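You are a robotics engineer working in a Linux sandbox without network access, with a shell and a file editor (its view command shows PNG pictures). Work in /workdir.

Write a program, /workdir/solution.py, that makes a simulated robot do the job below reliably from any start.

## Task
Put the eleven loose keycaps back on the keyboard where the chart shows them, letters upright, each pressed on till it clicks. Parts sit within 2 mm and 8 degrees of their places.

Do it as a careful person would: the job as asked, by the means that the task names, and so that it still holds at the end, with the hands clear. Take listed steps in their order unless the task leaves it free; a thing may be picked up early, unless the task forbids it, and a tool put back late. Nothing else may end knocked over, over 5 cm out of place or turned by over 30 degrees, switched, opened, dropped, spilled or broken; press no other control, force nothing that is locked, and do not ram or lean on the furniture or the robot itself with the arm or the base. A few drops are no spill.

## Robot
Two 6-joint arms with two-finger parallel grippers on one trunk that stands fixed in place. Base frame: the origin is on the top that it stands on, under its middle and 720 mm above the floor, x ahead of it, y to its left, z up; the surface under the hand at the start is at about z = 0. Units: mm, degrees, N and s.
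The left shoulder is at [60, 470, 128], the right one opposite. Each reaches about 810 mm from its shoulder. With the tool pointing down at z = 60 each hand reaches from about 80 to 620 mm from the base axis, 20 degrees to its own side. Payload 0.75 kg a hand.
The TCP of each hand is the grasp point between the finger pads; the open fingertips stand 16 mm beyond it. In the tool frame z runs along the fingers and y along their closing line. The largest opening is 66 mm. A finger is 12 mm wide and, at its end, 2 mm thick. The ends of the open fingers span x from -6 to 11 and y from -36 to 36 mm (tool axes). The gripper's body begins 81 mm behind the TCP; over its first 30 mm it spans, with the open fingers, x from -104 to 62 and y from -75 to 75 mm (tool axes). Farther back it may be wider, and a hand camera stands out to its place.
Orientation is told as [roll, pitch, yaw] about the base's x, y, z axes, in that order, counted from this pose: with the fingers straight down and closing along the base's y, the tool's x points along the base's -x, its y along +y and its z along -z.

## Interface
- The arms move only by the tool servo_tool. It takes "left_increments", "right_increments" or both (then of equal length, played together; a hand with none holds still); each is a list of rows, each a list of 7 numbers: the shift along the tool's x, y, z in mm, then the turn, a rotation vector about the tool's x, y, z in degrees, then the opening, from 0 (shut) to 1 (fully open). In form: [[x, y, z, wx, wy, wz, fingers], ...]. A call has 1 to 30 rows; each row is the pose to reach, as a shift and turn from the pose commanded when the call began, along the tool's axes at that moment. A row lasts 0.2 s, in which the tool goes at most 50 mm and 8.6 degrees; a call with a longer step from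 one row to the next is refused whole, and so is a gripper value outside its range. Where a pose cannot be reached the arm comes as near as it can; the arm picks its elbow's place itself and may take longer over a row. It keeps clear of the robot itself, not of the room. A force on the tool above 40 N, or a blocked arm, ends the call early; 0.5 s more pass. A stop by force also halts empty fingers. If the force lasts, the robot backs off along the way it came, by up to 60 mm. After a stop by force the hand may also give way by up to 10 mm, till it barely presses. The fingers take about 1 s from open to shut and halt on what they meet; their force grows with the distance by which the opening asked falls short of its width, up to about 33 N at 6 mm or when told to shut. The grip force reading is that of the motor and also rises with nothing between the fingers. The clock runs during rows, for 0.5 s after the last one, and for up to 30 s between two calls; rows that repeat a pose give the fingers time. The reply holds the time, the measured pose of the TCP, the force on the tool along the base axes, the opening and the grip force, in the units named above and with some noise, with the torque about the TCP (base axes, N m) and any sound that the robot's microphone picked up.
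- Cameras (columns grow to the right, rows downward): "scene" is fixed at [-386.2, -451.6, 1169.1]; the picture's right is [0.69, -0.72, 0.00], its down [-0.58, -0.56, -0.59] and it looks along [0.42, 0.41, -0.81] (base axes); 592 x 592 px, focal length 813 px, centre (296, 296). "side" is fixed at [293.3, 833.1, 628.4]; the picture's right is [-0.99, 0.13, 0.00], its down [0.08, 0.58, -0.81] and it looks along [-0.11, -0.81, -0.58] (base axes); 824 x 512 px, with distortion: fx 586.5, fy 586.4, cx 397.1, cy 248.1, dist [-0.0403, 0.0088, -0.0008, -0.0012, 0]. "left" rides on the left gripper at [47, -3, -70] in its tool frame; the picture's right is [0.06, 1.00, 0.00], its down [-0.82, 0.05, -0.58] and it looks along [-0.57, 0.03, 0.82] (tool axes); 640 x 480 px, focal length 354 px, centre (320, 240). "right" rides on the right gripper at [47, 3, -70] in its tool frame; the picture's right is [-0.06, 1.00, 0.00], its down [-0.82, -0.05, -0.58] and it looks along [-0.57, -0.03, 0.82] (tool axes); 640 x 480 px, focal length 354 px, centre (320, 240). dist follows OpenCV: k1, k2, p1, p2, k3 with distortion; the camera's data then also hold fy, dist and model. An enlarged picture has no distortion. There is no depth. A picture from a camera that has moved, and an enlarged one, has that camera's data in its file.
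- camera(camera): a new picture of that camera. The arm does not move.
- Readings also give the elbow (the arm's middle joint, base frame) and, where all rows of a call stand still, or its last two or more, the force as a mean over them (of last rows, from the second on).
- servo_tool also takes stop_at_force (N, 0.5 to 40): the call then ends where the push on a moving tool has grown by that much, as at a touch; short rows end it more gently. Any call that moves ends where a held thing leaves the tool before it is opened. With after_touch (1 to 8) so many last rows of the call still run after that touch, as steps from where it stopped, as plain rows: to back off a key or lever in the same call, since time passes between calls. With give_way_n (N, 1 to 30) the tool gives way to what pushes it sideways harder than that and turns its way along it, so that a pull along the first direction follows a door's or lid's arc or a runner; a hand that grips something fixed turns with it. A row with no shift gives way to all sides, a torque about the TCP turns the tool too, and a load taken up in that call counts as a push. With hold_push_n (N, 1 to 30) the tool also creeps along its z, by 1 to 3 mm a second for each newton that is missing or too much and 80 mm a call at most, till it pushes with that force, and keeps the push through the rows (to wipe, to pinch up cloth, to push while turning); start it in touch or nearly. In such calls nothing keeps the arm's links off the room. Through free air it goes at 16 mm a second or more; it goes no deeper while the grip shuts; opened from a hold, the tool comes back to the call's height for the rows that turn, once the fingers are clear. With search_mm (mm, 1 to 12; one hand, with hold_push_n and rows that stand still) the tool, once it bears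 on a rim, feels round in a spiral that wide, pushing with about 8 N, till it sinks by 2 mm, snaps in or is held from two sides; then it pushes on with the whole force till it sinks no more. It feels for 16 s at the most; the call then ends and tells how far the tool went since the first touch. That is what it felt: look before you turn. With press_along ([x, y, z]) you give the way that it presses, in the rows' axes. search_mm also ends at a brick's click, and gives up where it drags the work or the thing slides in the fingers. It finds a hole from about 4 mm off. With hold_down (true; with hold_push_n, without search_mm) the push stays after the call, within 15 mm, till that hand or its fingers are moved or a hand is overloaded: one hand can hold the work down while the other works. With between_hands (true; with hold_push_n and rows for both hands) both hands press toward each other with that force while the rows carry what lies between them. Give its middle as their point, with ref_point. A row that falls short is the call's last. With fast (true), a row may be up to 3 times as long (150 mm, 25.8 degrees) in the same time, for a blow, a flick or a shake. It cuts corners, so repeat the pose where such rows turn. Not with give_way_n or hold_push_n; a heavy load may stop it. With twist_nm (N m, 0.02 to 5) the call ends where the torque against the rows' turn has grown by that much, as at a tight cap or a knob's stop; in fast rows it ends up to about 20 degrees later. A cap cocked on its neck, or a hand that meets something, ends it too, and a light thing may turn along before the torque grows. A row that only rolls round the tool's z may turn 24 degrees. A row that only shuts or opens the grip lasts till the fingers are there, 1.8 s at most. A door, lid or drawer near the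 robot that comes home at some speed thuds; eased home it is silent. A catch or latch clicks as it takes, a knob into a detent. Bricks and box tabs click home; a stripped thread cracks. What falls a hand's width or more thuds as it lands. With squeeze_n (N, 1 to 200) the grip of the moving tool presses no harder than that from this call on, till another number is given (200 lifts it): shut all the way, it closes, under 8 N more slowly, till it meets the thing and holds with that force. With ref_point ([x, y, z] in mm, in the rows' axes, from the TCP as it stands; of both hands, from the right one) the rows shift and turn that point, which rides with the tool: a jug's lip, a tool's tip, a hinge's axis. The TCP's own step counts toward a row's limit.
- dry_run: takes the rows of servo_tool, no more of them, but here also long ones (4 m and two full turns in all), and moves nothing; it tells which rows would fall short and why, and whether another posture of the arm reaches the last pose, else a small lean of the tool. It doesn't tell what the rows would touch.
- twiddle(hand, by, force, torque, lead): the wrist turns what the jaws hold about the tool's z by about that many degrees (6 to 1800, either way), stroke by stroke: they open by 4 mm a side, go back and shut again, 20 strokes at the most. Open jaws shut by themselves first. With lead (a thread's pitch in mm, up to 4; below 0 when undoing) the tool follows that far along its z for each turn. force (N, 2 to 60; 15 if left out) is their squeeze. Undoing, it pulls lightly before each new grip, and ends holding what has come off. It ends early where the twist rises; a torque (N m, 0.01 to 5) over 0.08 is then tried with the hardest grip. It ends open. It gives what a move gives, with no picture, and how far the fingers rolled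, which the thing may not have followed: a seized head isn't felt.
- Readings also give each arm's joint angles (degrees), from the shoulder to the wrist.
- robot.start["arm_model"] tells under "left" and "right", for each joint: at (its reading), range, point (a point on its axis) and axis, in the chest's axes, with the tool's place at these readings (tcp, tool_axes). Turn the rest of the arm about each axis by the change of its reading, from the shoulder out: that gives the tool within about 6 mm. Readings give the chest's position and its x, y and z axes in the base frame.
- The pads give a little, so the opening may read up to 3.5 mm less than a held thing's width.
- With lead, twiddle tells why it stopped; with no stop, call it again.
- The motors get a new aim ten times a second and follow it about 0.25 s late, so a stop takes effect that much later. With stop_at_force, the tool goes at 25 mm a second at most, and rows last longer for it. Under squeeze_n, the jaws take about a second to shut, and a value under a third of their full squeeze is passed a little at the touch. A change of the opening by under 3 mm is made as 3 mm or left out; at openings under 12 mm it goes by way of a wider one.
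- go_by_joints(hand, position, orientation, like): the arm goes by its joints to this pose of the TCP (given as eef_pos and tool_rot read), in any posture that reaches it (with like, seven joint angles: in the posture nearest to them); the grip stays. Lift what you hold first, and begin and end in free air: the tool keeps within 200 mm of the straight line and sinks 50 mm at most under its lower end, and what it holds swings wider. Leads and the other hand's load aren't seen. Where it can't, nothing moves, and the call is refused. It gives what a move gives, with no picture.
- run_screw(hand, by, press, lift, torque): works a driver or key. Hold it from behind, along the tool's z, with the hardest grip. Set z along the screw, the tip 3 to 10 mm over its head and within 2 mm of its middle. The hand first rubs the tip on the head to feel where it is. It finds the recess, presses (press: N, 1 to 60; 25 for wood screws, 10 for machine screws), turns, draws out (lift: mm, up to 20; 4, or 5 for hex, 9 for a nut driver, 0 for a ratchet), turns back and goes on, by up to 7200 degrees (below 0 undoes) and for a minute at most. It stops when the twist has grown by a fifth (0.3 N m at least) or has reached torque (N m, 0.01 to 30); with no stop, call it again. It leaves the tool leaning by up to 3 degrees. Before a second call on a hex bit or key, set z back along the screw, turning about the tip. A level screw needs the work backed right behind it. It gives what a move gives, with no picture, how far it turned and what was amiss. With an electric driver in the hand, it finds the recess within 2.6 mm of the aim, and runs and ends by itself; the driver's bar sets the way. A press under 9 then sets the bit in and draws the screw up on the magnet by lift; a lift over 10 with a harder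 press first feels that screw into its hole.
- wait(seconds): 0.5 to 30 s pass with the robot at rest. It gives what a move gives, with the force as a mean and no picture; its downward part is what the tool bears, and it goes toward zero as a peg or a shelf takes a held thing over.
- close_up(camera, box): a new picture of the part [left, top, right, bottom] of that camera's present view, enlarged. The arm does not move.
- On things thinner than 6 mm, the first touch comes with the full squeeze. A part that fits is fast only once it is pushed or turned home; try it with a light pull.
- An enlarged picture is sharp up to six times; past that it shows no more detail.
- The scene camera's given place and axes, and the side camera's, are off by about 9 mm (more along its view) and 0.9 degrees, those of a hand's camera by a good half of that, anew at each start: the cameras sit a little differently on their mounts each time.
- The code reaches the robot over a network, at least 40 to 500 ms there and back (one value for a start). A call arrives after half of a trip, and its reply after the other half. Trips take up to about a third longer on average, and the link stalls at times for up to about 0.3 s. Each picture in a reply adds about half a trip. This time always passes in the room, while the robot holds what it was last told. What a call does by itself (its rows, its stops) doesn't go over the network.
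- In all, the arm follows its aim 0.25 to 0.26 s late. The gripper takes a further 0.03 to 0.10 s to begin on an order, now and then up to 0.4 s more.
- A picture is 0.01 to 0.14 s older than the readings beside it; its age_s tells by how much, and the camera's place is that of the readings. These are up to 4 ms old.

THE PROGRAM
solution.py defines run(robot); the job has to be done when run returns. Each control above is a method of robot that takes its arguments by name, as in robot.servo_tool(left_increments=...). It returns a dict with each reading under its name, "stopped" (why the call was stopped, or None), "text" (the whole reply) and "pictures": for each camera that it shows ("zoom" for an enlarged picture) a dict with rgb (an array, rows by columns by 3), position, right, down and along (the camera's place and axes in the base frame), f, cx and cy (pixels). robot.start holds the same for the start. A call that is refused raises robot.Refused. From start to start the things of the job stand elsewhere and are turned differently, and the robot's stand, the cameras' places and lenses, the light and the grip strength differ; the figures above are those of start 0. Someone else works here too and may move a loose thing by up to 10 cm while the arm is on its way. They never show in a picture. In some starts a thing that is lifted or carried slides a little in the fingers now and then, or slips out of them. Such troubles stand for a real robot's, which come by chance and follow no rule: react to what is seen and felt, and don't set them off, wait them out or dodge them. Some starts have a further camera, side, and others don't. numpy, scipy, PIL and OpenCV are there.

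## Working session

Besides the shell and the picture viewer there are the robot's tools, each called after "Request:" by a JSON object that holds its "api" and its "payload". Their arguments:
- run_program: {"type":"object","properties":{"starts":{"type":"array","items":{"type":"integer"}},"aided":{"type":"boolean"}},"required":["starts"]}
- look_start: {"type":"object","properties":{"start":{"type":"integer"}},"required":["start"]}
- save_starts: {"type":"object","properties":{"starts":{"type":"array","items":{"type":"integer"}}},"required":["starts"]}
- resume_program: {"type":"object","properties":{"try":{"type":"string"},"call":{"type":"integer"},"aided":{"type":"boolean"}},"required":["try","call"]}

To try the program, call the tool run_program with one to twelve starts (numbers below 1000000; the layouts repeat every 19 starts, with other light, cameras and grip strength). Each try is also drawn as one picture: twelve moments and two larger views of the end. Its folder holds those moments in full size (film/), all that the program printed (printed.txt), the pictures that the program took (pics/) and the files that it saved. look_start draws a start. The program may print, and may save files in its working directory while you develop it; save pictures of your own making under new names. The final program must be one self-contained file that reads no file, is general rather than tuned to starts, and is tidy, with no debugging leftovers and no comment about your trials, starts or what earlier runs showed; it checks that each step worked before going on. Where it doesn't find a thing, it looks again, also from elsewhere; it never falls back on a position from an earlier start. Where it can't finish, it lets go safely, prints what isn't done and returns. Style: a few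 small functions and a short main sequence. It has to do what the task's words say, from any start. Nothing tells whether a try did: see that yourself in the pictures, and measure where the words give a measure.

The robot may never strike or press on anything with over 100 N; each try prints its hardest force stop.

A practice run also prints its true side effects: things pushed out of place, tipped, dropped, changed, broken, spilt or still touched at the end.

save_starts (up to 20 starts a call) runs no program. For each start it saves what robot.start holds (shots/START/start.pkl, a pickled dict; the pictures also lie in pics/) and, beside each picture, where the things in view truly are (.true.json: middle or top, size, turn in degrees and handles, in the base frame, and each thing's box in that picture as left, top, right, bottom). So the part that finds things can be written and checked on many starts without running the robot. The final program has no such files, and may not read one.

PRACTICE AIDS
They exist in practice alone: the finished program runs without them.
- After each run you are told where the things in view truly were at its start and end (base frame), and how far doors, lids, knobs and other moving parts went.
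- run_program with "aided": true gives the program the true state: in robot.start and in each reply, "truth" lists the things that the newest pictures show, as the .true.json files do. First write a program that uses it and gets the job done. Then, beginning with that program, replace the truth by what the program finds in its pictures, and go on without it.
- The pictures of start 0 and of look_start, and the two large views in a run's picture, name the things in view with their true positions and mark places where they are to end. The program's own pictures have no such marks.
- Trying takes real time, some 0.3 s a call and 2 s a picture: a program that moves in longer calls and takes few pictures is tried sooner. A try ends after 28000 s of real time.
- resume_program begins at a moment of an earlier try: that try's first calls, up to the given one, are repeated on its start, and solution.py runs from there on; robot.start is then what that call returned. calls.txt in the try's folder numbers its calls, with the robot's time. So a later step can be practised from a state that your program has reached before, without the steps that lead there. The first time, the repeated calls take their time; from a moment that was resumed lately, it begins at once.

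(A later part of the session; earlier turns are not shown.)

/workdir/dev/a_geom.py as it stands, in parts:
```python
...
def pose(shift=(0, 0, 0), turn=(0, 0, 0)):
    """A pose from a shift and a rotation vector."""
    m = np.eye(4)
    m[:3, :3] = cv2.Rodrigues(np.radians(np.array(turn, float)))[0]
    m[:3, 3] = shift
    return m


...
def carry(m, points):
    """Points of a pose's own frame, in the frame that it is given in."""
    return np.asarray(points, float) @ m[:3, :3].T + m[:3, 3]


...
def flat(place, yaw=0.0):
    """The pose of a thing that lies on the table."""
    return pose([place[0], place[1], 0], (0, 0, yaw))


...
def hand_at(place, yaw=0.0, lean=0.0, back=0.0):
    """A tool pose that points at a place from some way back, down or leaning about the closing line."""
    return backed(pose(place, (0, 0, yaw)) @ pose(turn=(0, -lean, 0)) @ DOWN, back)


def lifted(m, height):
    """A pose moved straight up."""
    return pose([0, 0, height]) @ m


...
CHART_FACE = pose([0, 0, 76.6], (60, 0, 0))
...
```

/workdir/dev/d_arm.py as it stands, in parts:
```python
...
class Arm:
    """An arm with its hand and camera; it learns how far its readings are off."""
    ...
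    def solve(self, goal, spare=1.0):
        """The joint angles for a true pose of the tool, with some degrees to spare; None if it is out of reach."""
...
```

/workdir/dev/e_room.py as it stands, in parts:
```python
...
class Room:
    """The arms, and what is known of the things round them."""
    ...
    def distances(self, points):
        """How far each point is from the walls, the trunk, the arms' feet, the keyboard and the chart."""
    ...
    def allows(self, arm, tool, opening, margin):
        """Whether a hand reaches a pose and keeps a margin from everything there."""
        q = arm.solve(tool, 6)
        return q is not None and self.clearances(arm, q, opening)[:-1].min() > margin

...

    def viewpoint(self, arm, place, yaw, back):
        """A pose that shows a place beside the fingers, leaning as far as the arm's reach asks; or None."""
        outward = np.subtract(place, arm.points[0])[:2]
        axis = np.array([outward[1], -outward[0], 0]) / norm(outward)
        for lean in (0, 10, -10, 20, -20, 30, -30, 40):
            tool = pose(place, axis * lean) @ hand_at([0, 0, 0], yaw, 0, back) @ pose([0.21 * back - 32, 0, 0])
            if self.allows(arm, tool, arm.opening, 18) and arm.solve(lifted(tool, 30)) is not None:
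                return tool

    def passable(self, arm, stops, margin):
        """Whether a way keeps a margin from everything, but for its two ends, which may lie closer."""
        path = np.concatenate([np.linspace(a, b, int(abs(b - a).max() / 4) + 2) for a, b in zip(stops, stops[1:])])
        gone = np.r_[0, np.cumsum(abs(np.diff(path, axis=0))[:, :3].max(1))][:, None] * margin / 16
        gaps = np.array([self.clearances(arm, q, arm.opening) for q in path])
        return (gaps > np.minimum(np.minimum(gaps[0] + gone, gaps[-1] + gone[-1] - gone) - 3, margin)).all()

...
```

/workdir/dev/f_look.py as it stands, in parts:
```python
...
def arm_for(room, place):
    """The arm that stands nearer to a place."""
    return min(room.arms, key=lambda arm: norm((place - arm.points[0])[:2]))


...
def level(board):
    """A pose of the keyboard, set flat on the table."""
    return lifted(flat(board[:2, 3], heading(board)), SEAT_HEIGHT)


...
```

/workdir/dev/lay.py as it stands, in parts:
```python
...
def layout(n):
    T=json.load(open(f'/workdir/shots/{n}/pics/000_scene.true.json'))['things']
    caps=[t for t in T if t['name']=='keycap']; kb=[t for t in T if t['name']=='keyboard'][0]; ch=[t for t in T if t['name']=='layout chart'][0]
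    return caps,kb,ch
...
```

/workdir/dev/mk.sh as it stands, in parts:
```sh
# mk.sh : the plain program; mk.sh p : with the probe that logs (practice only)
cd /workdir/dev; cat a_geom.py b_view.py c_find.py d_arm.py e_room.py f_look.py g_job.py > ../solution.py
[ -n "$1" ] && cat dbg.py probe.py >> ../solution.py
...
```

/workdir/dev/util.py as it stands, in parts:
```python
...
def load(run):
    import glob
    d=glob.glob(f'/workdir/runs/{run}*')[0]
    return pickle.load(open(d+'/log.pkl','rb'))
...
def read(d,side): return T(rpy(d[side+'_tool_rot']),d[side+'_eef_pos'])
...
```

```bash
cd /workdir/dev; cat g_job.py; cat p4.py probe.py dbg.py
```

```text
# ---------------------------------------------------------------- choosing a way

AJAR, SQUEEZE = 28.0, 8
TIP_HEIGHT = 2.7
ROLL = 72
QUARTERS = (90, 0, 180, -90)
# Poses of the tool in a cap's frame: straight down with the fingertips low on its walls, and any that will hold.
STRAIGHT = [hand_at([0, 0, TIP_HEIGHT], yaw, 0, TIP) for yaw in QUARTERS]
ANY = [hand_at([0, 0, TIP_HEIGHT + abs(lean) / 20], yaw + skew, lean, TIP)
       for skew, lean, yaw in product((0, 10, -10, 20, -20, 32, -32, 45), (0, 10, -10, 20, -20, 28, -28, 35), QUARTERS)]
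# These lean toward the top of a tipped cap, so that the hand can roll it over to the other side.
ROLLING = [hand_at([-2.6, 0, 5.2], 180, 40, TIP), hand_at([-2.2, 0, 4.8], 0, 40 - ROLL, TIP)]


def seat_of(room, key):
    """The pose of a key's cap when it is home."""
    return room.board @ pose(SEATS[key])


def ways(room, grasps, *things):
    """The arms, the nearer first, and the grasps with which they reach all of some poses."""
    middle = np.mean([thing[:3, 3] for thing in things], axis=0)
    arms = sorted(room.arms, key=lambda arm: norm(middle - arm.points[0]))
    return ((arm, grasp) for grasp in grasps for arm in arms
            if all(room.reaches(arm, thing @ grasp, AJAR) for thing in things))


def direct_ways(room, thing, key):
    """The ways to take a cap straight to its key."""
    return ways(room, STRAIGHT, thing, lifted(seat_of(room, key), 15))


def free_rests(room, near):
    """Poses on the table with room round them, the nearest first."""
    places = np.array(list(product(range(70, 460, 25), range(-325, 326, 25), [5])))
    places = [p for p in places[room.distances(places).min(0) > 35]
              if all(norm(p - spot) > 40 for spot in room.spots + room.skipped)]
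    return [flat(place, yaw) for place in sorted(places, key=lambda p: norm(p - near)) for yaw in (-90, 0, 180, 90)]


def relay(room, thing, moves, serves):
    """The way to take a cap to a rest on the table that serves; or None. A move is a grasp before and after."""
    takes = list(islice(((arm, grasp, after) for grasp, after in moves for arm, _ in ways(room, [grasp], thing)), 4))
    for rest in free_rests(room, carry(room.board, [0, -120, 0])) if takes else []:
        for arm, grasp, after in takes:
            if room.reaches(arm, rest @ after, AJAR) and serves(rest):
                return arm, grasp, rest, rest @ after


def plan_relay(room, cap, key, afresh):
    """How to bring a cap nearer to its end: where a hand can take it to its key, or can roll it, or rolled."""
    def within(grasps):
        return lambda rest: any(ways(room, grasps, rest))

    plain = [(grasp, grasp) for grasp in ANY]
    if afresh:
        plain[:52] = sample(plain[:52], 52)
    if cap.shape is CAP:
        return relay(room, cap.pose, plain, lambda rest: any(direct_ways(room, rest, key)))
    yaws, later = ([0], STRAIGHT) if cap.shape is ON_WALL else (QUARTERS, ROLLING)
    rolls = [(flat((0, 0), yaw) @ grasp, rolled(cap.shape, -ROLL) @ grasp) for grasp in ROLLING for yaw in yaws]
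    return not afresh and relay(room, cap.pose, rolls, within(later)) or relay(room, cap.pose, plain, within(ROLLING))


# ---------------------------------------------------------------- handling caps

def look_at(arm, guess, within):
    """What the functions that find a cap need, from a new picture."""
    view = arm.look(guess.pose, 30 + 2 * within)
    return view, guess, within, finger_mask(view, arm.tool, arm.gap, 1)


def identify(room, spot):
    """Looks closely at a spot; gives the cap that lies there, if any, and its key if its letter shows."""
    arm, tipped = arm_for(room, spot), []
    arm.opening = OPEN
    for yaw in (0, 90, -90, 160):
        if not room.visit(arm, room.viewpoint(arm, spot, yaw * arm.sign, 110)):
            continue
        seen = look_at(arm, Cap(flat(spot)), 22)
        cap = find_upright(*seen)
        if cap:
            *_, (second, _), (best, key) = sorted((cap.glyph @ room.glyphs[key], key) for key in room.wanted)
            if best > max(0.8, second + 0.05):
                return cap, key
        tipped.append(find_tipped(*seen))
        if len(tipped) > 1 and len({id(cap and cap.shape) for cap in tipped[-2:]}) == 1:
            break
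    return next(filter(None, tipped[::-1]), None), None


def pinch(arm, tool):
    """Shuts the fingers at a pose and lifts them; tells whether they hold something."""
    arm.settle(tool, 1.0, 7)
    arm.grip(0, squeeze_n=SQUEEZE)
    arm.step(lifted(arm.tool, 12))
    return arm.gap > 6


def take(room, arm, cap, grasp):
    """Steers the fingers round a cap by sight and takes it up."""
    find = find_upright if cap.shape is CAP else find_tipped
    arm.opening = AJAR
    room.travel(arm, backed(cap.pose @ grasp, 35))
    arm.settle(backed(cap.pose @ grasp, 30), 2)
    cap = find(*look_at(arm, cap, 14))
    if cap is None:
        raise Trouble("a cap is not where it was")
    arm.settle(backed(cap.pose @ grasp, 11), 1.5)
    cap = find(*look_at(arm, cap, 3)) or cap
    if not pinch(arm, cap.pose @ grasp):
        raise Trouble("the fingers missed a cap")
    return cap


def see_held(arm, cap, grasp):
    """The cap that was taken, with its pose in the tool frame."""
    held = find_upright(*look_at(arm, cap._replace(pose=arm.tool @ inv(grasp)), 5))
    if held is None or (grasp @ inv(arm.tool) @ held.pose)[2, 3] < -2:
        raise Trouble("a cap does not sit well in the fingers")
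    return held._replace(pose=inv(arm.tool) @ held.pose)


def follow_held(arm, held):
    """The held cap as it sits now; it may have slid along the fingers."""
    view, slides = arm.look(arm.tool @ held.pose), [pose([0, 0, z]) @ held.pose for z in np.arange(-1, 6, 0.25)]
    matches = [glyph(view, arm.tool @ slid, held.legend, held.size) @ held.glyph for slid in slides]
    if max(matches) < 0.6:
        raise Trouble("a cap has turned in the fingers")
    return held._replace(pose=slides[np.argmax(matches)])


def set_down(room, arm, rest, tool):
    """Lays what the hand holds on the table, to be dealt with next."""
    room.travel(arm, backed(tool, 25))
    for height in (6, 0):
        arm.settle(lifted(tool, height), 1.2, 3)
    arm.grip(AJAR)
    room.spots.insert(0, np.r_[rest[:2, 3], 5])
    arm.step(backed(arm.tool, 25))


def let_go(room, arm):
    """Draws a hand back; a cap that it still holds is laid on the table."""
    if arm.tool[2, 3] < 70:
        arm.step(backed(arm.tool, 20))
    if arm.opening == 0 and arm.gap > 6:
        grasp = hand_at([0, 0, TIP_HEIGHT + 2], 90, 0, TIP)
        rests = sorted(free_rests(room, arm.tool[:3, 3])[:200], key=lambda r: norm(parts(inv(arm.tool) @ r @ grasp)))
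        for rest in rests:
            if room.reaches(arm, rest @ grasp, AJAR):
                return set_down(room, arm, rest, rest @ grasp)


# ---------------------------------------------------------------- at the keyboard

FIRM = 28
# How the fingers feel for a stray cap, one way after the other: their turns, and their height over the keys.
PINCHES = cycle((np.roll(QUARTERS, i), height) for height in (2.5, 1.0) for i in range(3))


def set_on_stem(room, arm, held, key):
    """Lowers the held cap till the fingertips are just above the other keys, and lets it sink on its stem."""
    def over(height):
        return lifted(seat_of(room, key), height) @ inv(held.pose)

    room.travel(arm, over(30))
    track_keyboard(room, arm)
    arm.settle(over(16), 2)
    held = follow_held(arm, held)
    if not arm.settle(over(CAP_HEIGHT + 3 - carry(inv(held.pose), [0, 0, TIP])[2]), 0.7, 18):
        raise Trouble("the hand does not come to rest over a stem")
    arm.grip(arm.gap + 2.3)
    arm.step(backed(arm.tool, 25))
    if key not in right_keys(room, track_keyboard(room, arm)):
        raise Trouble("a cap does not sit on its stem")


def press_home(room, arm, key, yaw):
    """Presses on a cap with the shut fingers till it clicks; one that stays silent gets a second press later."""
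    tool = hand_at(carry(seat_of(room, key), [0, 0, CAP_HEIGHT]), yaw, 0, TIP)
    arm.opening, arm.clicks = 0, 0
    arm.step(backed(tool, 12))
    arm.settle(backed(tool, 4), 1.0)
    above = arm.aim
    arm.step(tool)
    for _ in range(10):
        if not arm.clicks and arm.force[2] < FIRM:
            arm.push(5)
    if arm.clicks or key in room.silent:
        room.bare.discard(key)
    room.silent = room.silent - {key} if arm.clicks else room.silent | {key}
    arm.glide(above)
    arm.step(backed(tool, 25))


def hover(room, place, opening, yaws):
    """Takes a hand over a place of the keyboard, and finds the keyboard from there."""
    for yaw, arm in product(yaws, room.working + room.arms):
        tool = room.board @ hand_at(place, yaw, 0, TIP)
        arm.opening = opening
        if room.allows(arm, backed(tool, 12), opening, 6) and room.visit(arm, backed(tool, 50)):
            with suppress(Trouble):
                track_keyboard(room, arm)
            return arm, hand_at(place, yaw, 0, TIP)
    raise Trouble("no hand reaches a place on the keyboard")


def lift_off(room, place, holes):
    """Takes a stray cap off the keyboard: from the tops of the keys, or else out of a hole between them."""
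    yaws, height = next(PINCHES)
    arm, tool = hover(room, place + [0, 0, height], 36, yaws)
    arm.settle(room.board @ backed(tool, 22), 1.5)
    holds = pinch(arm, room.board @ tool)
    hole = min(SEATS[list(holes)], key=lambda seat: norm(seat - place), default=None)
    if not holds and hole is not None and norm((hole - place)[:2]) < 10:
        tool[:3, 3] = hole + [0, 0, TIP + CAP_HEIGHT - 2.5]
        arm.grip(17.5)
        arm.settle(room.board @ backed(tool, 6), 0.5)
        pinch(arm, room.board @ tool)
    let_go(room, arm)


def check_keyboard(room):
    """Looks over the keyboard, takes a stray cap off it, and presses on caps that have yet to click."""
    for _ in range(3):
        sight, plan = overlook(room)
        right = right_keys(room, sight) & room.wanted
        room.bare |= sight.bare & room.wanted
        stray = find_stray(plan, room.plan)
        if stray is not None and len(room.spots) < len(room.bare - right):
            lift_off(room, stray, room.wanted - right - sight.bare)
        if stray is None or len(room.spots) >= len(room.bare - right):
            break
    for key in right & room.bare:
        arm, tool = hover(room, SEATS[key] + [0, 0, CAP_HEIGHT], AJAR, QUARTERS)
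        press_home(room, arm, key, heading(room.board @ tool))


# ---------------------------------------------------------------- the job

CAPS, MOST_STEPS = 11, 60


def prepare(room):
    """Calibrates the arms, and finds the bare switches, their letters and the loose caps."""
    for arm in room.arms:
        learn_mount(room, arm)
        learn_arm(room, arm)
    room.wanted = set(room.bare)
    read_chart(room)
    room.plan = overlook(room)[1]
    survey(room)


def advance(room, spot, afresh):
    """Fits the cap at a spot, or brings it a step nearer to that; afresh, it is moved by some other grasp."""
    cap, key = identify(room, spot)
    way = key is not None and not afresh and next(direct_ways(room, cap.pose, key), None)
    if way:
        arm, grasp = way
        room.bare.add(key)
        set_on_stem(room, arm, see_held(arm, take(room, arm, cap, grasp), grasp), key)
        press_home(room, arm, key, heading(arm.tool))
    elif way := cap and plan_relay(room, cap, key, afresh):
        arm, grasp, rest, tool = way
        take(room, arm, cap, grasp)
        set_down(room, arm, rest, tool)
    else:
        room.skipped.append(spot)


def fit_caps(room):
    """Fits cap after cap; after a step that failed, it checks the keyboard and looks round from there."""
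    mishap, attempt, yaws = None, 0, [0, 90, -90, 45]
    for _ in range(MOST_STEPS):
        try:
            if mishap is not None or not (room.spots and room.bare):
                let_go(room, room.working[0])
                check_keyboard(room)
                survey(room, mishap, yaws[0])
            if not room.spots and mishap is None:
                yaws, room.skipped = yaws[1:], []
            if not room.bare or not yaws:
                return
            if room.spots:
                attempt += 1
                advance(room, room.spots.pop(0), attempt > 2)
            mishap, attempt = None, 0
        except Trouble:
            mishap, room.skipped = room.working[0].tool[:3, 3] * [1, 1, 0], []


def clear_hands(room):
    """Lays down what a hand may still hold, and takes both hands away."""
    for action, arm in product((let_go, Room.park), room.arms):
        with suppress(Trouble):
            action(room, arm)


def report(room):
    """Prints what is not done."""
    if len(room.wanted) != CAPS:
        print(f"{len(room.wanted)} bare switches were found, not {CAPS}.")
    for key in sorted(room.bare | room.silent):
        row, column = 3 - GRID[key, 1], np.sum(GRID[:key + 1, 1] == GRID[key, 1])
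        print(f"Not done: key {column} of row {row:.0f}", "has no cap." if key in room.bare else "did not click.")


def run(robot):
    room = Room(robot)
    try:
        prepare(room)
        fit_caps(room)
    except Trouble as trouble:
        print(f"Not done: no cap was fitted, because {trouble}.")
    clear_hands(room)
    report(room)
"""Offline test of the planner: each layout's caps, and caps tipped at random places."""
import util,pickle,sys,time,lay
for f in ('a_geom','b_view','c_find','d_arm','e_room','f_look','g_job'): exec(open(f+'.py').read())
def say(*a): pass
NAMES='1234567890QWERTYUIOPASDFGHJKLZXCVBNM'; ORDER='QERYPAFGKCB'
class R: pass
rng=np.random.default_rng(int(sys.argv[1])); mode=sys.argv[2]
def play(self,path,**o): self.q=self.aim=path[-1]
Arm.play=play
def job(room,cap,key):
    txt=''
    for step in range(7):
        a=arm_for(room,cap.pose[:3,3]); a.opening=OPEN
        if sum(room.visit(a,room.viewpoint(a,cap.pose[:3,3]*[1,1,0]+[0,0,5],yaw*a.sign,110)) for yaw in (90,0))<2: txt+='v'
        def take(a,g):
            a.opening=AJAR; room.travel(a,backed(cap.pose@g,35)); a.opening=0; a.glide(a.solve(lifted(cap.pose@g,12)))
        way=cap.shape is CAP and next(direct_ways(room,cap.pose,key),None)
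        if way:
            a,g=way; take(a,g); room.travel(a,lifted(seat_of(room,key),30)@g); return txt
        way=plan_relay(room,cap,key,False)
        if not way: raise Trouble('no way '+txt)
        a,g,rest,tool=way; take(a,g); room.travel(a,backed(tool,25)); roll=not np.allclose(rest@g,tool)
        txt+='R' if roll else 'm' if any(np.allclose(g,s) for s in STRAIGHT) else 'l'
        cap=Cap(flat(rest[:2,3],heading(rest)),(CAP if cap.shape is ON_WALL else ON_WALL) if roll else cap.shape)
    raise Trouble('endless '+txt)
for n in map(int,sys.argv[3:]):
    t0=time.time(); r=R(); r.start=pickle.load(open(f'/workdir/shots/{n}/start.pkl','rb')); r.log=[]
    room=Room(r); caps,kb,ch=lay.layout(n); out=[]; slow=0
    for a in room.arms: a.errors=USUAL+rng.normal(size=18)*DOUBT*np.r_[np.full(6,.8),np.full(12,.3)]
    room.board=level(flat(kb['centre'],-90))
    room.chart=flat(carry(flat(ch['centre'],ch['yaw']),[0,-22,0]),ch['yaw'])@CHART_FACE; room.depth=kb['centre'][0]+375
    C=[flat(c['centre'],c['yaw']) for c in caps]
    if mode=='all':
        a=room.arms[1]; t=room.viewpoint(a,carry(room.board,[0,-14,0]),0,240); out.append(f'over {room.visit(a,t)} {t[2,2]:.2f}')
        out.append('lanes missed %d'%sum(not room.visit(a,room.viewpoint(a,p,0,260)) for p in LANES if room.distances(p[None]).min()>-30 for a in [arm_for(room,p)]))
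    for i in range(len(C) if mode=='all' else 6):
        room.spots=[d[:3,3]+[0,0,5] for d in C[i+1:]]; key=NAMES.index(ORDER[i])
        if mode=='all': cap=Cap(C[i])
        else:
            while True:
                p=np.r_[rng.uniform(40,520),rng.uniform(-380,380),5] if i%2 else carry(room.board,[rng.uniform(-170,170),rng.uniform(-72,72),0])*[1,1,0]+[0,0,5]
                if room.distances(p[None])[[0,1,2,3,4,6]].min()>20 and room.distances(p[None])[5]>15.5 and all(norm(p-s)>25 for s in room.spots): break
            cap=Cap(flat(p,rng.uniform(-180,180)),[ON_WALL,CAP,ON_TOP][i%3])
        t=time.time()
        try: out.append(job(room,cap,key) or '.')
        except Trouble as e: out.append(f'[{cap.pose[:2,3].round()} d{room.distances(cap.pose[None,:3,3]).min():.0f}/{room.distances(cap.pose[None,:3,3]).argmin()} {e}]')
        slow=max(slow,time.time()-t)
    print(n,f'{time.time()-t0:.0f}s max {slow:.0f}s',*out,flush=True)
import pickle
class Rec:
    def __init__(s,robot):
        s._r=robot; s.start=robot.start; s.Refused=robot.Refused; s.log=[('start',{},s._strip(robot.start))]
    def _strip(s,r):
        d={k:v for k,v in r.items() if k!='pictures'}
        d['pictures']={c:{k:(cv2.imencode('.png',v)[1] if k=='rgb' else v) for k,v in p.items()} for c,p in r.get('pictures',{}).items()}
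        return d
    def __getattr__(s,name):
        f=getattr(s._r,name)
        def g(**kw):
            r=f(**kw); s.log.append((name,kw,s._strip(r))); return r
        return g
G={}
def now(): return len(G['robot'].log)
def after(name,f,cls=None):
    old=getattr(cls,name) if cls else globals()[name]
    def g(*a,**k):
        r=old(*a,**k); f(r,*a,**k); return r
    setattr(cls,name,g) if cls else globals().__setitem__(name,g)
def before(name,f,cls=None):
    old=getattr(cls,name) if cls else globals()[name]
    def g(*a,**k): f(*a,**k); return old(*a,**k)
    setattr(cls,name,g) if cls else globals().__setitem__(name,g)
def _ti(s,m):
    Exception.__init__(s,m); a=G['arm']; say('TROUBLE',m,now(),a.tool[:3,3].round(),a.gap)
Trouble.__init__=_ti
after('__init__',lambda r,room,robot:G.update(room=room,arm=room.arms[0]),Room)
before('play',lambda arm,*a,**k:G.update(arm=arm),Arm)
after('learn_arm',lambda r,room,arm:say('arm',len(arm.sightings),parts(room.board)[[0,1,5]],arm.errors[:6],len(room.bare)))
after('find_fingers',lambda r,*a:say('mount',round(r[1],2)))
after('survey',lambda r,room,*a:say('spots',len(room.spots),len(room.bare),round(room.depth),now()))
def _id(r,room,spot):
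    cap,key=r
    if key is not None: say('cap',NAMES[key],parts(cap.pose)[[0,1,2,5]],np.round(sorted(cap.glyph@room.glyphs[k] for k in room.wanted)[:-3:-1],2),now())
    else: say('tipped' if cap else 'nothing',spot[:2].round(),cap and (parts(cap.pose)[[0,1,2,5]],'wall' if cap.shape is ON_WALL else 'top'),now())
after('identify',_id)
after('plan_relay',lambda r,room,cap,key,afresh:say('relay',r[0].side,parts(r[1]@inv(DOWN))[3:].round(),parts(r[2])[[0,1,5]].round(),'ROLL'*(not np.allclose(r[2]@r[1],r[3])),'afresh'*afresh) if r else say('TROUBLE no way',cap.pose[:2,3].round()))
before('take',lambda room,arm,cap,grasp:say('take',arm.side,round(heading(grasp))))
after('see_held',lambda r,arm,cap,grasp:say('held',parts(grasp@r.pose)[[0,1,2,5]],arm.gap))
after('follow_held',lambda r,arm,held:(G.update(held=r),say('hold',round((r.pose-held.pose)[2,3],2),arm.gap)))
before('set_on_stem',lambda room,arm,held,key:G.update(key=key))
def _err(arm): return parts(inv(seat_of(G['room'],G['key']))@arm.tool@G['held'].pose)
before('settle',lambda arm,*a:G.update(n=now()),Arm)
def _st(r,arm,goal,within,tries=10):
    if tries==18: say('try',now()-G['n']+1 if r else 0,0,_err(arm),arm.force); G['open']=r
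    if tries==7: say('down',now()-G['n']+1 if r else 0,parts(inv(goal)@arm.tool)[:3],arm.force)
after('settle',_st,Arm)
after('grip',lambda r,arm,*a,**k:G.pop('open',0) and say('open',_err(arm)[:3],arm.gap),Arm)
after('push',lambda r,arm,f:G.update(push=arm.force[2]),Arm)
after('press_home',lambda r,room,arm,key,yaw:say('press',NAMES[key],G.pop('push',0),arm.clicks or 'TROUBLE no click',now()))
after('track_keyboard',lambda s,room,*a:say('kb',len(s.bare),len(s.lettered),len(right_keys(room,s))))
after('overlook',lambda r,room:G.update(sight=r[0]))
def _fs(r,plan,before_):
    room,sight=G['room'],G['sight']; right=right_keys(room,sight)&room.wanted
    near=[np.roll(before_,s,(0,1)) for s in product(range(-2,3),repeat=2)]; ch=np.maximum(plan-np.max(near,0),np.min(near,0)-plan)>.1
    m=cv2.GaussianBlur(np.float32(ch),(0,0),12).max(); STRAY.append((plan.astype(np.float16),ch,m))
    say('check',''.join(NAMES[k] for k in right),'?',''.join(NAMES[k] for k in room.wanted-right-sight.bare),r,round(m,2),len(STRAY)-1,now())
after('find_stray',_fs)
after('pinch',lambda r,arm,tool:say('pinch',arm.gap))
before('lift_off',lambda room,place,holes:say('lift_off',place,now()))
after('report',lambda r,room:say('LEFT',[NAMES[k] for k in room.bare|room.silent]))
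_run=run
def run(robot):
    np.set_printoptions(precision=2,suppress=True,linewidth=200)
    G['robot']=robot=Rec(robot)
    try: _run(robot)
    except Exception:
        import traceback; say(traceback.format_exc()[-900:]); print('FAILED')
    finally:
        pickle.dump(robot.log,open('log.pkl','wb')); r=G['room']
        pickle.dump(dict(stray=STRAY,plan=r.plan,chart=r.chart,glyphs=r.glyphs,depth=r.depth,arms=[(a.errors,a.mount) for a in r.arms]),open('state.pkl','wb'))
LOG=open('out.txt','w')
def say(*a): print(' '.join(' '.join(str(x).split()) for x in a).replace('[ ','['),file=LOG,flush=True)
NAMES='1234567890QWERTYUIOPASDFGHJKLZXCVBNM'
QUAL=[]
STRAY=[]
```

```bash
cd /workdir/dev; cat lay.py util.py tr.sh lg.py where.py; ls /workdir; ls /workdir/tries 2>/dev/null | tail -15; python3 - <<'E'
import lay
for n in range(19):
    caps,kb,ch=lay.layout(n)
    print(n,[round(v) for v in kb['centre'][:2]],' '.join('(%d,%d)'%tuple(c['centre'][:2]) for c in caps))
E
```

```text
import re,json,numpy as np,glob,pickle
def layout(n):
    T=json.load(open(f'/workdir/shots/{n}/pics/000_scene.true.json'))['things']
    caps=[t for t in T if t['name']=='keycap']; kb=[t for t in T if t['name']=='keyboard'][0]; ch=[t for t in T if t['name']=='layout chart'][0]
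    return caps,kb,ch
if __name__=='__main__':
  for n in range(19):
    caps,kb,ch=layout(n); P=np.array([c['centre'][:2] for c in caps])
    d=np.linalg.norm(np.c_[P[:,0]-60,abs(P[:,1])-470],axis=1)
    print(n,len(caps),kb['centre'][:2],ch['centre'][:2],ch['yaw'],'shoulder',d.min().round(),d.max().round(),'pole',np.linalg.norm(P,axis=1).min().round(),'x',P[:,0].min(),P[:,0].max(),'|y|',abs(P[:,1]).min(),abs(P[:,1]).max())
import pickle,numpy as np,cv2,sys
from scipy.spatial.transform import Rotation as Rot
from scipy.optimize import least_squares
np.set_printoptions(precision=2,suppress=True,linewidth=180)
R0=np.diag([-1.,1,-1])
def rpy(r): return Rot.from_euler('xyz',r,degrees=True).as_matrix()@R0
def load(run):
    import glob
    d=glob.glob(f'/workdir/runs/{run}*')[0]
    return pickle.load(open(d+'/log.pkl','rb'))
def pic(d):
    p=dict(next(iter(d['pictures'].values()))); p['rgb']=cv2.imdecode(p['rgb'],1); return p
def T(R,p):
    M=np.eye(4); M[:3,:3]=R; M[:3,3]=p; return M
def campose(p): 
    R=np.array([p['right'],p['down'],p['along']]).T
    return T(Rot.from_matrix(R).as_matrix(),p['position'])
def Kof(p): return np.array([[p['f'],0,p['cx']],[0,p['f'],p['cy']],[0,0,1]])
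def app(M,X): return np.asarray(X)@M[:3,:3].T+M[:3,3]
def proj(p,M,X):
    Y=app(M,X); return Y[...,:2]/Y[...,2:]*p['f']+[p['cx'],p['cy']]
def back(p,Mwc,uv,z):
    uv=np.atleast_2d(uv); d=np.c_[(uv-[p['cx'],p['cy']])/p['f'],np.ones(len(uv))]@Mwc[:3,:3].T
    return Mwc[:3,3]+d*((z-Mwc[2,3])/d[:,2])[:,None]
def ex(v): return T(Rot.from_rotvec(v[3:6]).as_matrix(),v[:3])
inv=np.linalg.inv
J6=[0,1,3,4,5,6]
class Kin:
    def __init__(s,start,side):
        m=start['arm_model'][side]; s.at=np.array(m['at'])[J6]; s.pt=np.array(m['point'])[J6]; a=np.array(m['axis'])[J6]; s.ax=a/np.linalg.norm(a,axis=1)[:,None]
        s.M0=T(Rot.from_matrix(np.array(m['tool_axes']).T).as_matrix(),m['tcp']); s.C=T(np.array(start['chest axes']).T,start['chest position'])
    def fk(s,q,jac=False):
        M=s.C.copy(); A=[];P=[]
        for a,p,d in zip(s.ax,s.pt,np.radians(q-s.at)):
            A.append(M[:3,:3]@a);P.append(app(M,p))
            R=cv2.Rodrigues(a*d)[0]; M=M@T(R,p-R@p)
        M=M@s.M0
        if jac:
            A=np.array(A);P=np.array(P); return M,np.r_[np.cross(A,M[:3,3]-P).T*np.pi/180,A.T]
        return M
    def ik(s,M,q):
        q=np.array(q,float)
        for i in range(20):
            N,J=s.fk(q,True); e=np.r_[M[:3,3]-N[:3,3],Rot.from_matrix(M[:3,:3]@N[:3,:3].T).as_rotvec(degrees=True)]
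            q+=np.clip(np.linalg.solve(J,e),-20,20)
            if np.abs(e).max()<1e-4: break
        return q
def read(d,side): return T(rpy(d[side+'_tool_rot']),d[side+'_eef_pos'])
def step(M,row): return M@T(Rot.from_rotvec(row[3:6],degrees=True).as_matrix(),row[:3])
# tr.sh RUN : troubles of a batch
for d in /workdir/runs/$1_*; do echo "== $(basename $d) $(grep -c '^try' $d/out.txt) tries $(grep -c '^held' $d/out.txt) held $(grep '^spots' $d/out.txt | head -1) $(grep '^LEFT' $d/out.txt)"; grep 'TROUBLE\|Error\|Trouble:\|Refused' $d/out.txt | sed 's/TROUBLE //; s/ (the readings.*one//; s/; the commanded pose is now the measured one//; s/stopped in row//; s/the force on the tool passed its limit/force/' | cut -c1-${2:-110} | uniq -w 30 | head -${3:-14}; done
import util,sys,numpy as np
L=util.load(sys.argv[1])
for r in sys.argv[2:]:
    a,b=map(int,r.split('-'))
    for i in range(a,min(b+1,len(L))):
        n,kw,d=L[i]
        if n=='servo_tool':
            s='left' if 'left_increments' in kw else 'right'
            rows=kw[s+'_increments']
            print(i,s[0],len(rows),'op%.0f'%(rows[-1][6]*66),'t%.1f'%d['clock'],np.array(d[s+'_eef_pos']),np.round(d[s+'_tool_rot']),'gap',d[s+'_finger_gap'],'gf',d[s+'_grip_force'],'F',np.round(d[s+'_ft_force']),d['stopped'] or '',d.get('heard',''),{k:v for k,v in kw.items() if 'incr' not in k} or '')
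        else: print(i,n,kw)
    print()
import util,numpy as np,cv2,sys
L=util.load(sys.argv[1]); X=np.array([float(sys.argv[2]),float(sys.argv[3]),5]); a,b=map(int,sys.argv[4].split('-')); ims=[]
for i,(n,kw,d) in enumerate(L):
    if n=='camera' and a<=i<=b:
        p=util.pic(d); M=np.linalg.inv(util.campose(p))
        uv=util.proj(p,M,X)
        if 0<uv[0]<640 and 0<uv[1]<480 and util.app(M,X)[2]>0:
            im=np.pad(p['rgb'][...,::-1],((70,70),(70,70),(0,0)))[int(uv[1]):int(uv[1])+140,int(uv[0]):int(uv[0])+140].copy(); cv2.putText(im,f'{i} {np.linalg.norm(X-p["position"])/p["position"][2]:.1f}',(2,12),0,.45,(0,255,0)); ims.append(im)
print(len(ims)); ims=ims[:44]
while len(ims)%11: ims.append(ims[0]*0)
cv2.imwrite('/tmp/a.png',np.vstack([np.hstack(ims[i:i+11]) for i in range(0,len(ims),11)]))
dev
pics
runs
shots
solution.py
start0
0 [342, 40] (238,-261) (533,345) (215,353) (337,-146) (432,-283) (392,332) (290,-240) (226,142) (137,195) (347,-260) (179,-144)
1 [342, 40] (175,-102) (282,419) (413,371) (348,-186) (494,-303) (441,249) (322,-257) (217,257) (209,52) (410,-152) (141,12)
2 [342, 40] (103,-123) (329,444) (366,290) (355,-220) (436,259) (337,-307) (389,357) (230,242) (317,-247) (320,-181)
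3 [242, 40] (143,-260) (414,338) (224,256) (292,-159) (255,-200) (350,253) (201,-252) (61,214) (144,136) (398,-204) (124,-81)
4 [192, 40] (70,-182) (254,379) (136,335) (78,-65) (335,-299) (319,283) (140,-309) (71,250) (119,227) (267,-288) (52,-134)
5 [342, 40] (183,-100) (412,275) (386,345) (456,-119) (326,-231) (441,341) (240,-172) (263,297) (113,235) (411,-200) (204,-61)
6 [292, -10] (133,-225) (346,278) (267,294) (242,-233) (340,-320) (393,317) (297,-384) (430,230) (276,253) (317,-267) (238,-193)
7 [292, -10] (215,-275) (380,329) (308,423) (265,-191) (350,-310) (366,260) (273,-454) (191,81) (320,239) (390,-278) (165,-115)
8 [242, 40] (203,-239) (420,359) (110,344) (252,-157) (333,-158) (333,263) (146,-327) (200,300) (63,129) (307,-203) (78,-35)
9 [342, 40] (216,-86) (499,347) (371,358) (411,-160) (492,-352) (405,298) (245,-252) (287,318) (242,169) (424,-259) (301,-148)
10 [242, 40] (222,-166) (511,301) (294,420) (338,-31) (320,-199) (330,190) (254,-332) (14,259) (143,129) (175,-181) (248,-211)
11 [242, 40] (318,-196) (473,261) (229,281) (234,-146) (217,-392) (356,168) (343,-140) (40,214) (160,156) (289,-160) (113,-230)
12 [342, -60] (82,-273) (520,186) (317,326) (384,-264) (424,-394) (404,211) (299,-391) (166,154) (125,0) (356,-417) (247,-135)
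13 [242, -10] (237,-296) (264,340) (131,341) (374,-202) (244,-453) (158,169) (162,-288) (207,349) (90,189) (358,-271) (116,-270)
14 [342, 40] (175,-97) (397,314) (247,257) (363,-181) (313,-318) (470,333) (271,-233) (307,364) (204,137) (408,-244) (245,-15)
15 [242, 40] (61,-132) (267,375) (227,283) (261,-169) (218,-380) (345,311) (87,-201) (37,209) (134,230) (193,-242) (151,-89)
16 [342, 40] (119,-81) (337,478) (212,260) (293,-177) (627,-278) (429,364) (386,-257) (368,252) (196,207) (414,-160) (119,-36)
17 [342, 40] (334,-211) (447,362) (157,320) (341,-158) (341,-401) (457,168) (437,-183) (425,265) (257,201) (427,-290) (174,-74)
18 [342, 40] (404,-212) (411,316) (230,381) (446,95) (433,-321) (416,262) (297,-304) (165,342) (133,119) (477,-252) (213,-68)
```

```bash
cd /workdir/dev; mkdir -p v021; cp [a-g]_*.py v021/; python3 - <<'E'
s=open('e_room.py').read()
old=s[s.index('    def viewpoint('):s.index('    def passable(')]
new='''    def viewpoint(self, arm, place, yaw, back):
        """A pose that shows a place beside the fingers, leaning as far as reach and room ask; or None."""
        x, y, _ = np.subtract(place, arm.points[0])
        axes = np.array([[x, y, 0], [y, -x, 0]]) / np.hypot(x, y)
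        for leans in product((0, 15, -15, 30, -30), (0, 10, -10, 20, -20, 30, -30, 40)):
            tool = pose(place, leans @ axes) @ hand_at([0, 0, 0], yaw, 0, back) @ pose([0.21 * back - 32, 0, 0])
            if self.allows(arm, tool, arm.opening, 18) and arm.solve(lifted(tool, 30)) is not None:
                return tool

'''
open('e_room.py','w').write(s.replace(old,new))
E
cat > p6.py <<'E'
"""Map of the viewpoints that identify finds, over the table."""
import util,pickle,sys,time,lay
d=sys.argv[1]
for f in ('a_geom','b_view','c_find','d_arm','e_room','f_look','g_job'): exec(open(d+'/'+f+'.py').read())
class R: pass
def play(self,path,**o): self.q=self.aim=path[-1]
Arm.play=play
for n in map(int,sys.argv[2:]):
    r=R(); r.start=pickle.load(open(f'/workdir/shots/{n}/start.pkl','rb'))
    room=Room(r); caps,kb,ch=lay.layout(n)
    room.board=level(flat(kb['centre'],-90))
    room.chart=flat(carry(flat(ch['centre'],ch['yaw']),[0,-22,0]),ch['yaw'])@CHART_FACE; room.depth=kb['centre'][0]+375
    t=time.time()
    for x in list(range(700,150,-40))+list(range(140,-41,-20)):
        row=''
        for y in range(500,-501,-25):
            p=np.array([x,y,5.])
            if room.distances(p[None]).min()<14: row+=' '; continue
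            a=arm_for(room,p)
            row+=str(sum(room.viewpoint(a,p,yaw*a.sign,110) is not None for yaw in (0,90,-90,160)))
        print('%4d'%x,row)
    print(time.time()-t)
E
python3 p6.py v021 8 > /tmp/o1.txt & python3 p6.py . 8 > /tmp/o2.txt; wait; paste /tmp/o1.txt /tmp/o2.txt
```

```text
 700                                          	 700                                          
 660                                          	 660                                          
 620                                          	 620                                          
 580 4444422100000000000        23333333344321	 580 4444444443200000000        34444444444444
 540 444443321                  23333333344321	 540 444444444                  44444444444444
 500 444443332                  44333333344321	 500 444444444                  44444444444444
 460 444443333                   4433333344321	 460 444444444                   4444444444444
 420 4444333333             444444443333334321	 420 4444444444             444444444444444444
 380 4444333334  44444444444444444444333334321	 380 4444444444  44444444444444444444444444444
 340 44443333444444444444444444444444433334321	 340 44444444444444444444444444444444444444444
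 300 4443333444444            4444444443333321	 300 4444444444444            4444444444444444
 260 4443334444444            4444444444333320	 260 4444444444444            4444444444444444
 220 4443344444444            4444444444433420	 220 4444444444444            4444444444444444
 180 4333344444444            4444444444433310	 180 4444444444444            4444444444444433
 140      4444444444444443344444444444444     	 140      4444444444444444444444444444444     
 120       44444444443333133333444444444      	 120       44444444444444444444444444444      
 100       44443333333333133333333334444      	 100       44444444444444444444444444444      
  80       33333333333331013233333333333      	  80       44444444444444444444444444444      
  60       33333333333320002232333333333      	  60       44444444444444444444444444444      
  40       3333333333332   2212323333333      	  40       4444444444444   4444444444444      
  20       444433333333     012323334444      	  20       444444444444     444444444444      
   0       444444444333     022434444444      	   0       444444444444     444444444444      
 -20      4444444444444     2334344444444     	 -20      4444444444444     4444444444444     
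 -40     444444444444443   333343444444444    	 -40     444444444444444   444444444444444    
70.96917748451233	106.38057470321655
```

```bash
cd /workdir/dev; (python3 p4.py 3 all 8 4 15 3 10 11 13 16 12 7 > /tmp/p4a.txt 2>&1 &) ; grep -v '^kb\|^held\|^hold\|^down\|^open\|^pinch' /workdir/runs/021_start108/out.txt | cut -c1-170; cat /workdir/runs/021_start108/printed.txt | head; ls /workdir/runs/021_start108
```

```text
mount 1.0
arm 6 [252.53 -7.47 -89.82] [0. 0.32 -0.03 -1.77 -1.99 1.26] 11
mount 1.0
arm 6 [249.23 -9.67 -90.07] [-0.25 0.3 0.03 -0.67 -1.15 1.23] 11
spots 11 11 632 57
cap Q [242.17 -296.5 1.09 -153.86] [1. 0.54] 60
relay right [0. 0. 90.] [120. 0. -90.]  
take right 90
cap Q [117.81 -2.77 0.8 -90.54] [1. 0.53] 79
take left 90
try 4 0 [0.31 -0.78 10.71 -0.24 0.11 -0.34] [-2.6 4.7 -0.1]
press Q 8.7 1 104
cap F [167.16 -286.48 0.2 -0.1 ] [1. 0.83] 107
relay right [-8. 8. 90.] [120. 0. -90.]  
take right 90
cap F [119.04 -2.8 1.02 -90.52] [0.99 0.83] 126
take left 90
TROUBLE stopped in row 6 (left hand): the held thing left the tool; the commanded pose is now the measured one 137 [250. 39. 54.] 0.0
check Q ?  None 0.09 0 145
spots 10 10 632 149
cap B [122.12 -268.44 -0.42 93.84] [1. 0.77] 151
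relay right [0. 10. 0.] [120. 0. 0.]  
take right 0
cap B [119.69 -2.1 0.64 -0.61] [0.99 0.75] 168
take left 0
try 3 0 [-0.36 -0.56 10.56 -0.17 -0.08 -0.13] [-1.5 1.9 0.3]
press B 12.0 1 193
cap P [247.72 -454.66 0.38 -83.85] [1. 0.84] 196
take right 90
try 5 0 [0.55 -0.52 10.23 -0.07 -0.1 0.28] [0.4 0. -3.5]
press P 9.8 1 223
cap C [364.2 -272.45 0.5 -32.05] [1. 0.86] 225
take right 90
try 12 0 [-0.82 0.81 12.13 0.09 0.35 -0.08] [4.1 10.7 -0.3]
press C 10.1 1 263
cap Y [380.18 -203.39 0.74 28.81] [1. 0.29] 265
take right 90
try 2 0 [-0.39 -0.49 12.95 -0.13 0.12 -0.3 ] [0.6 1.5 1.7]
press Y 11.5 1 298
cap A [164.35 168.7 0.41 81.36] [1. 0.41] 301
take left 90
try 7 0 [-0.2 0.45 9.7 -0.04 -0.01 0.03] [-2.4 3.6 0.2]
press A 10.8 1 336
cap K [96.42 188.14 2.67 142.46] [1. 0.64] 338
take left 90
try 2 0 [0.47 0.09 13.03 0.04 -0.17 0.37] [0.6 -1.5 1.8]
press K 15.7 1 364
cap E [269.84 341.08 0.5 155.96] [0.99 0.78] 366
take left 90
try 2 0 [-0.25 -0.22 10.85 0.02 -0.02 -0.17] [-0.6 -1.8 1.6]
press E 14.3 1 394
cap G [212.81 349.45 0.7 -177.51] [0.99 0.82] 396
take left 90
try 3 0 [-0.38 -0.12 9.59 -0.1 -0.08 0.09] [2.5 -5.4 -1.6]
press G 10.2 1 428
cap R [136.46 340.12 1.49 -33.56] [0.99 0.8 ] 430
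relay left [0. 20. 0.] [120. 0. 0.]  
take left 0
TROUBLE the fingers missed a cap 439 [139. 339. 29.] 0.0
check BQEYPAGKC ?  [-52.27 21.05 9.5 ] 0.23 1 447
lift_off [-52.27 21.05 9.5 ] 447
check BQEYPAGKC ?  [-51.06 20.09 9.5 ] 0.25 2 465
lift_off [-51.06 20.09 9.5 ] 465
check BQEYPAGKC ?  [-51.25 19.12 9.5 ] 0.23 3 482
lift_off [-51.25 19.12 9.5 ] 482
spots 2 2 632 497
tipped [149. 38.] (array([144.97, 27.95, 1.36, 65.77]), 'wall') 501
relay left [62. -0. 169.] [170. 0. 180.] ROLL 
take left 180
cap F [172.07 0.82 0.94 179.71] [0.99 0.83] 522
take left 90
TROUBLE a cap does not sit well in the fingers 537 [174. 1. 32.] 14.4
check BQEYPAGKC ?  [-51.61 20.5 9.5 ] 0.25 4 555
spots 2 2 632 555
cap F [170.92 0.9 0.85 -179.94] [0.99 0.83] 558
take left 90
try 11 0 [-0.18 -0.77 11.25 0.01 0.22 0.11] [-2.1 4.1 1.3]
press F 15.2 1 597
cap R [136.42 339.95 1.68 -33.77] [0.99 0.8 ] 599
relay left [0. 20. 0.] [145. 0. -90.]  
take left 0
cap R [146.15 0.8 1.14 -91.47] [0.99 0.8 ] 617
take left 90
try 6 0 [-0.19 -0.07 12.43 0.08 0.21 0.14] [-3.2 6. 0.7]
press R 9.7 1 649
check BQERYPAFGKC ?  None 0.2 5 657
spots 0 0 632 657
LEFT []
calls.txt
film
film.png
log.pkl
out.txt
pics
printed.txt
solution.py
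state.pkl
```

```bash
cd /workdir/dev; python3 lg.py 021_start108 447-492 | cut -c1-190; cat st.py; python3 st.py 021_start108:r,0,1,2,5
```

```text
447 r 7 op36 t560.7 [281.3  36.7  97.1] [-2.  2. -2.] gap 35.5 gf 0.0 F [-4. -9. -1.]   
448 camera {'camera': 'right'}
449 r 4 op36 t562.4 [281.8  41.   78.8] [-1.  2. -2.] gap 35.5 gf 0.0 F [3. 8. 1.]   
450 r 1 op36 t563.2 [281.   39.7  71.5] [-1.  2. -2.] gap 35.5 gf 0.1 F [ 4. 10.  1.]   
451 r 1 op36 t564.0 [280.7  38.8  72. ] [-1.  2. -2.] gap 35.5 gf 0.1 F [ 1.  0. -3.]   
452 r 1 op36 t564.7 [280.9  38.9  73.5] [-1.  2. -2.] gap 35.5 gf 0.0 F [ 1.  2. -4.]   
453 r 3 op36 t565.9 [281.3  40.5  56.9] [-0.  2. -2.] gap 35.5 gf 0.1 F [2. 5. 1.]   
454 r 1 op36 t566.7 [281.3  40.4  56.7] [-0.  2. -2.] gap 35.5 gf 0.1 F [-0.  1.  0.]   
455 r 1 op36 t567.4 [280.6  39.1  55.2] [-1.  2. -2.] gap 35.5 gf 0.0 F [-4. -8. -1.]   
456 r 1 op0 t570.2 [280.7  39.1  54.9] [-1.  2. -2.] gap 0.0 gf 0.0 F [-2. -3.  0.]   {'squeeze_n': 8}
457 r 2 op0 t571.2 [280.7  38.1  64.6] [-1.  2. -2.] gap 0.0 gf 0.0 F [ 0. -2. -2.]   
458 r 3 op0 t572.5 [280.7  37.2  78.9] [-2.  2. -2.] gap 0.0 gf 0.0 F [-0.  1. -3.]   
459 r 6 op66 t574.3 [246.  -19.5 218.5] [ 6. -2.  1.] gap 65.9 gf 0.0 F [5. 9. 2.]   
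460 camera {'camera': 'right'}
461 r 3 op66 t576.2 [213.2 -44.9 249.6] [ 7. -2. -2.] gap 65.9 gf 0.1 F [2. 7. 1.]   
462 r 2 op66 t577.1 [208.5 -49.3 259. ] [ 8. -2. -2.] gap 65.9 gf 0.1 F [3. 7. 3.]   
463 close_up {'camera': 'right', 'box': [227, 13, 489, 209]}
464 close_up {'camera': 'right', 'box': [107, 0, 551, 333]}
465 r 24 op36 t583.2 [272.5  37.7  97.2] [  1.  -1. 178.] gap 36.0 gf 0.0 F [-2. -6. -0.]   
466 camera {'camera': 'right'}
467 r 4 op36 t584.9 [273.6  38.8  73.9] [  0.  -1. 178.] gap 36.0 gf 0.0 F [ 5. 11.  1.]   
468 r 1 op36 t585.7 [273.2  37.4  74.4] [  0.  -1. 178.] gap 36.0 gf 0.1 F [ 6. 11. -0.]   
469 r 1 op36 t586.4 [271.7  37.8  74.5] [ -0.  -1. 178.] gap 36.0 gf 0.1 F [-0. -3. -1.]   
470 r 3 op36 t587.6 [271.9  40.3  61.5] [ -1.  -1. 178.] gap 36.0 gf 0.1 F [1. 2. 2.]   
471 r 1 op36 t588.4 [271.   37.9  51.7] [  0.  -1. 178.] gap 36.0 gf 0.0 F [-3. -8.  0.]   
472 r 1 op36 t589.1 [271.9  39.   53.3] [  0.  -1. 178.] gap 36.0 gf 0.1 F [-1. -2. -2.]   
473 r 1 op0 t591.7 [271.8  39.8  55.1] [  0.  -1. 178.] gap 0.3 gf 0.1 F [-2. -4. -2.]   {'squeeze_n': 8}
474 r 2 op0 t592.7 [271.7  40.2  64.4] [  0.  -1. 178.] gap 0.3 gf 0.0 F [-0. -3. -2.]   
475 r 3 op0 t593.9 [271.3  38.7  78. ] [  1.  -1. 178.] gap 0.3 gf 0.0 F [-0.  2. -3.]   
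476 r 24 op66 t599.4 [245.8 -19.7 215.1] [ 6. -2.  1.] gap 65.8 gf 0.0 F [ 2.  4. -0.]   
477 camera {'camera': 'right'}
478 r 3 op66 t601.1 [211.9 -45.4 247.2] [ 7. -2. -2.] gap 65.8 gf 0.0 F [3. 6. 4.]   
479 r 2 op66 t602.3 [208.7 -50.  260.2] [ 8. -2. -2.] gap 65.8 gf 0.0 F [2. 6. 3.]   
480 close_up {'camera': 'right', 'box': [226, 15, 487, 210]}
481 close_up {'camera': 'right', 'box': [107, 0, 549, 331]}
482 r 13 op36 t606.1 [276.6  42.6  96.7] [ 1.  2. 88.] gap 37.1 gf 0.0 F [-4. -9. -2.]   
483 camera {'camera': 'right'}
484 r 6 op36 t608.1 [275.7  41.7  72.3] [ 1.  1. 88.] gap 37.1 gf 0.0 F [ 5. 12. -0.]   
485 r 1 op36 t608.9 [275.5  40.7  74.2] [ 1.  1. 88.] gap 37.1 gf 0.1 F [ 0.  0. -3.]   
486 r 1 op36 t609.6 [275.4  41.4  75.5] [ 1.  1. 88.] gap 37.1 gf 0.2 F [-4. -6. -1.]   
487 r 3 op36 t610.8 [276.2  46.   63.7] [ 0. -0. 88.] gap 37.1 gf 0.0 F [0. 1. 1.]   
488 r 1 op36 t611.6 [274.9  43.8  53.4] [ 1.  0. 88.] gap 37.1 gf 0.1 F [2. 1. 2.]   
489 r 1 op0 t614.6 [273.1  42.8  49.4] [ 1.  1. 88.] gap 0.0 gf 9.6 F [-4. -9. -1.]   {'squeeze_n': 8}
490 r 2 op0 t615.5 [273.2  42.   56.7] [ 1.  2. 88.] gap 0.0 gf 9.8 F [ 1.  1. -3.]   
491 r 3 op0 t616.7 [273.3  41.1  75. ] [ 1.  2. 88.] gap 0.0 gf 10.3 F [ 0.  2. -3.]   
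492 r 18 op0 t621.0 [ 311.  -397.7  233.5] [-0.  2.  2.] gap 0.0 gf 10.2 F [4. 1. 2.]   

import pickle,sys,cv2,numpy as np
rows=[]
for arg in sys.argv[1:]:
    run,idx=arg.split(':'); S=pickle.load(open(f'../runs/{run}/state.pkl','rb'))
    def im(p): return cv2.cvtColor(np.uint8(np.clip(np.exp(np.nan_to_num(p.astype(np.float32),nan=-3))*170,0,255)),cv2.COLOR_GRAY2BGR)[::-1]
    for i in idx.split(','):
        if i=='r': rows.append(np.hstack([im(S['plan'])]*2)); continue
        p,c,m=S['stray'][int(i)]; a=im(p).copy(); b=a.copy(); b[c[::-1]]=(0,0,255); cv2.putText(a,f'{i} {m:.2f}',(4,16),0,.6,(0,255,0),2); rows.append(np.hstack([a,b]))
cv2.imwrite('/tmp/a.png',np.vstack(rows))
```

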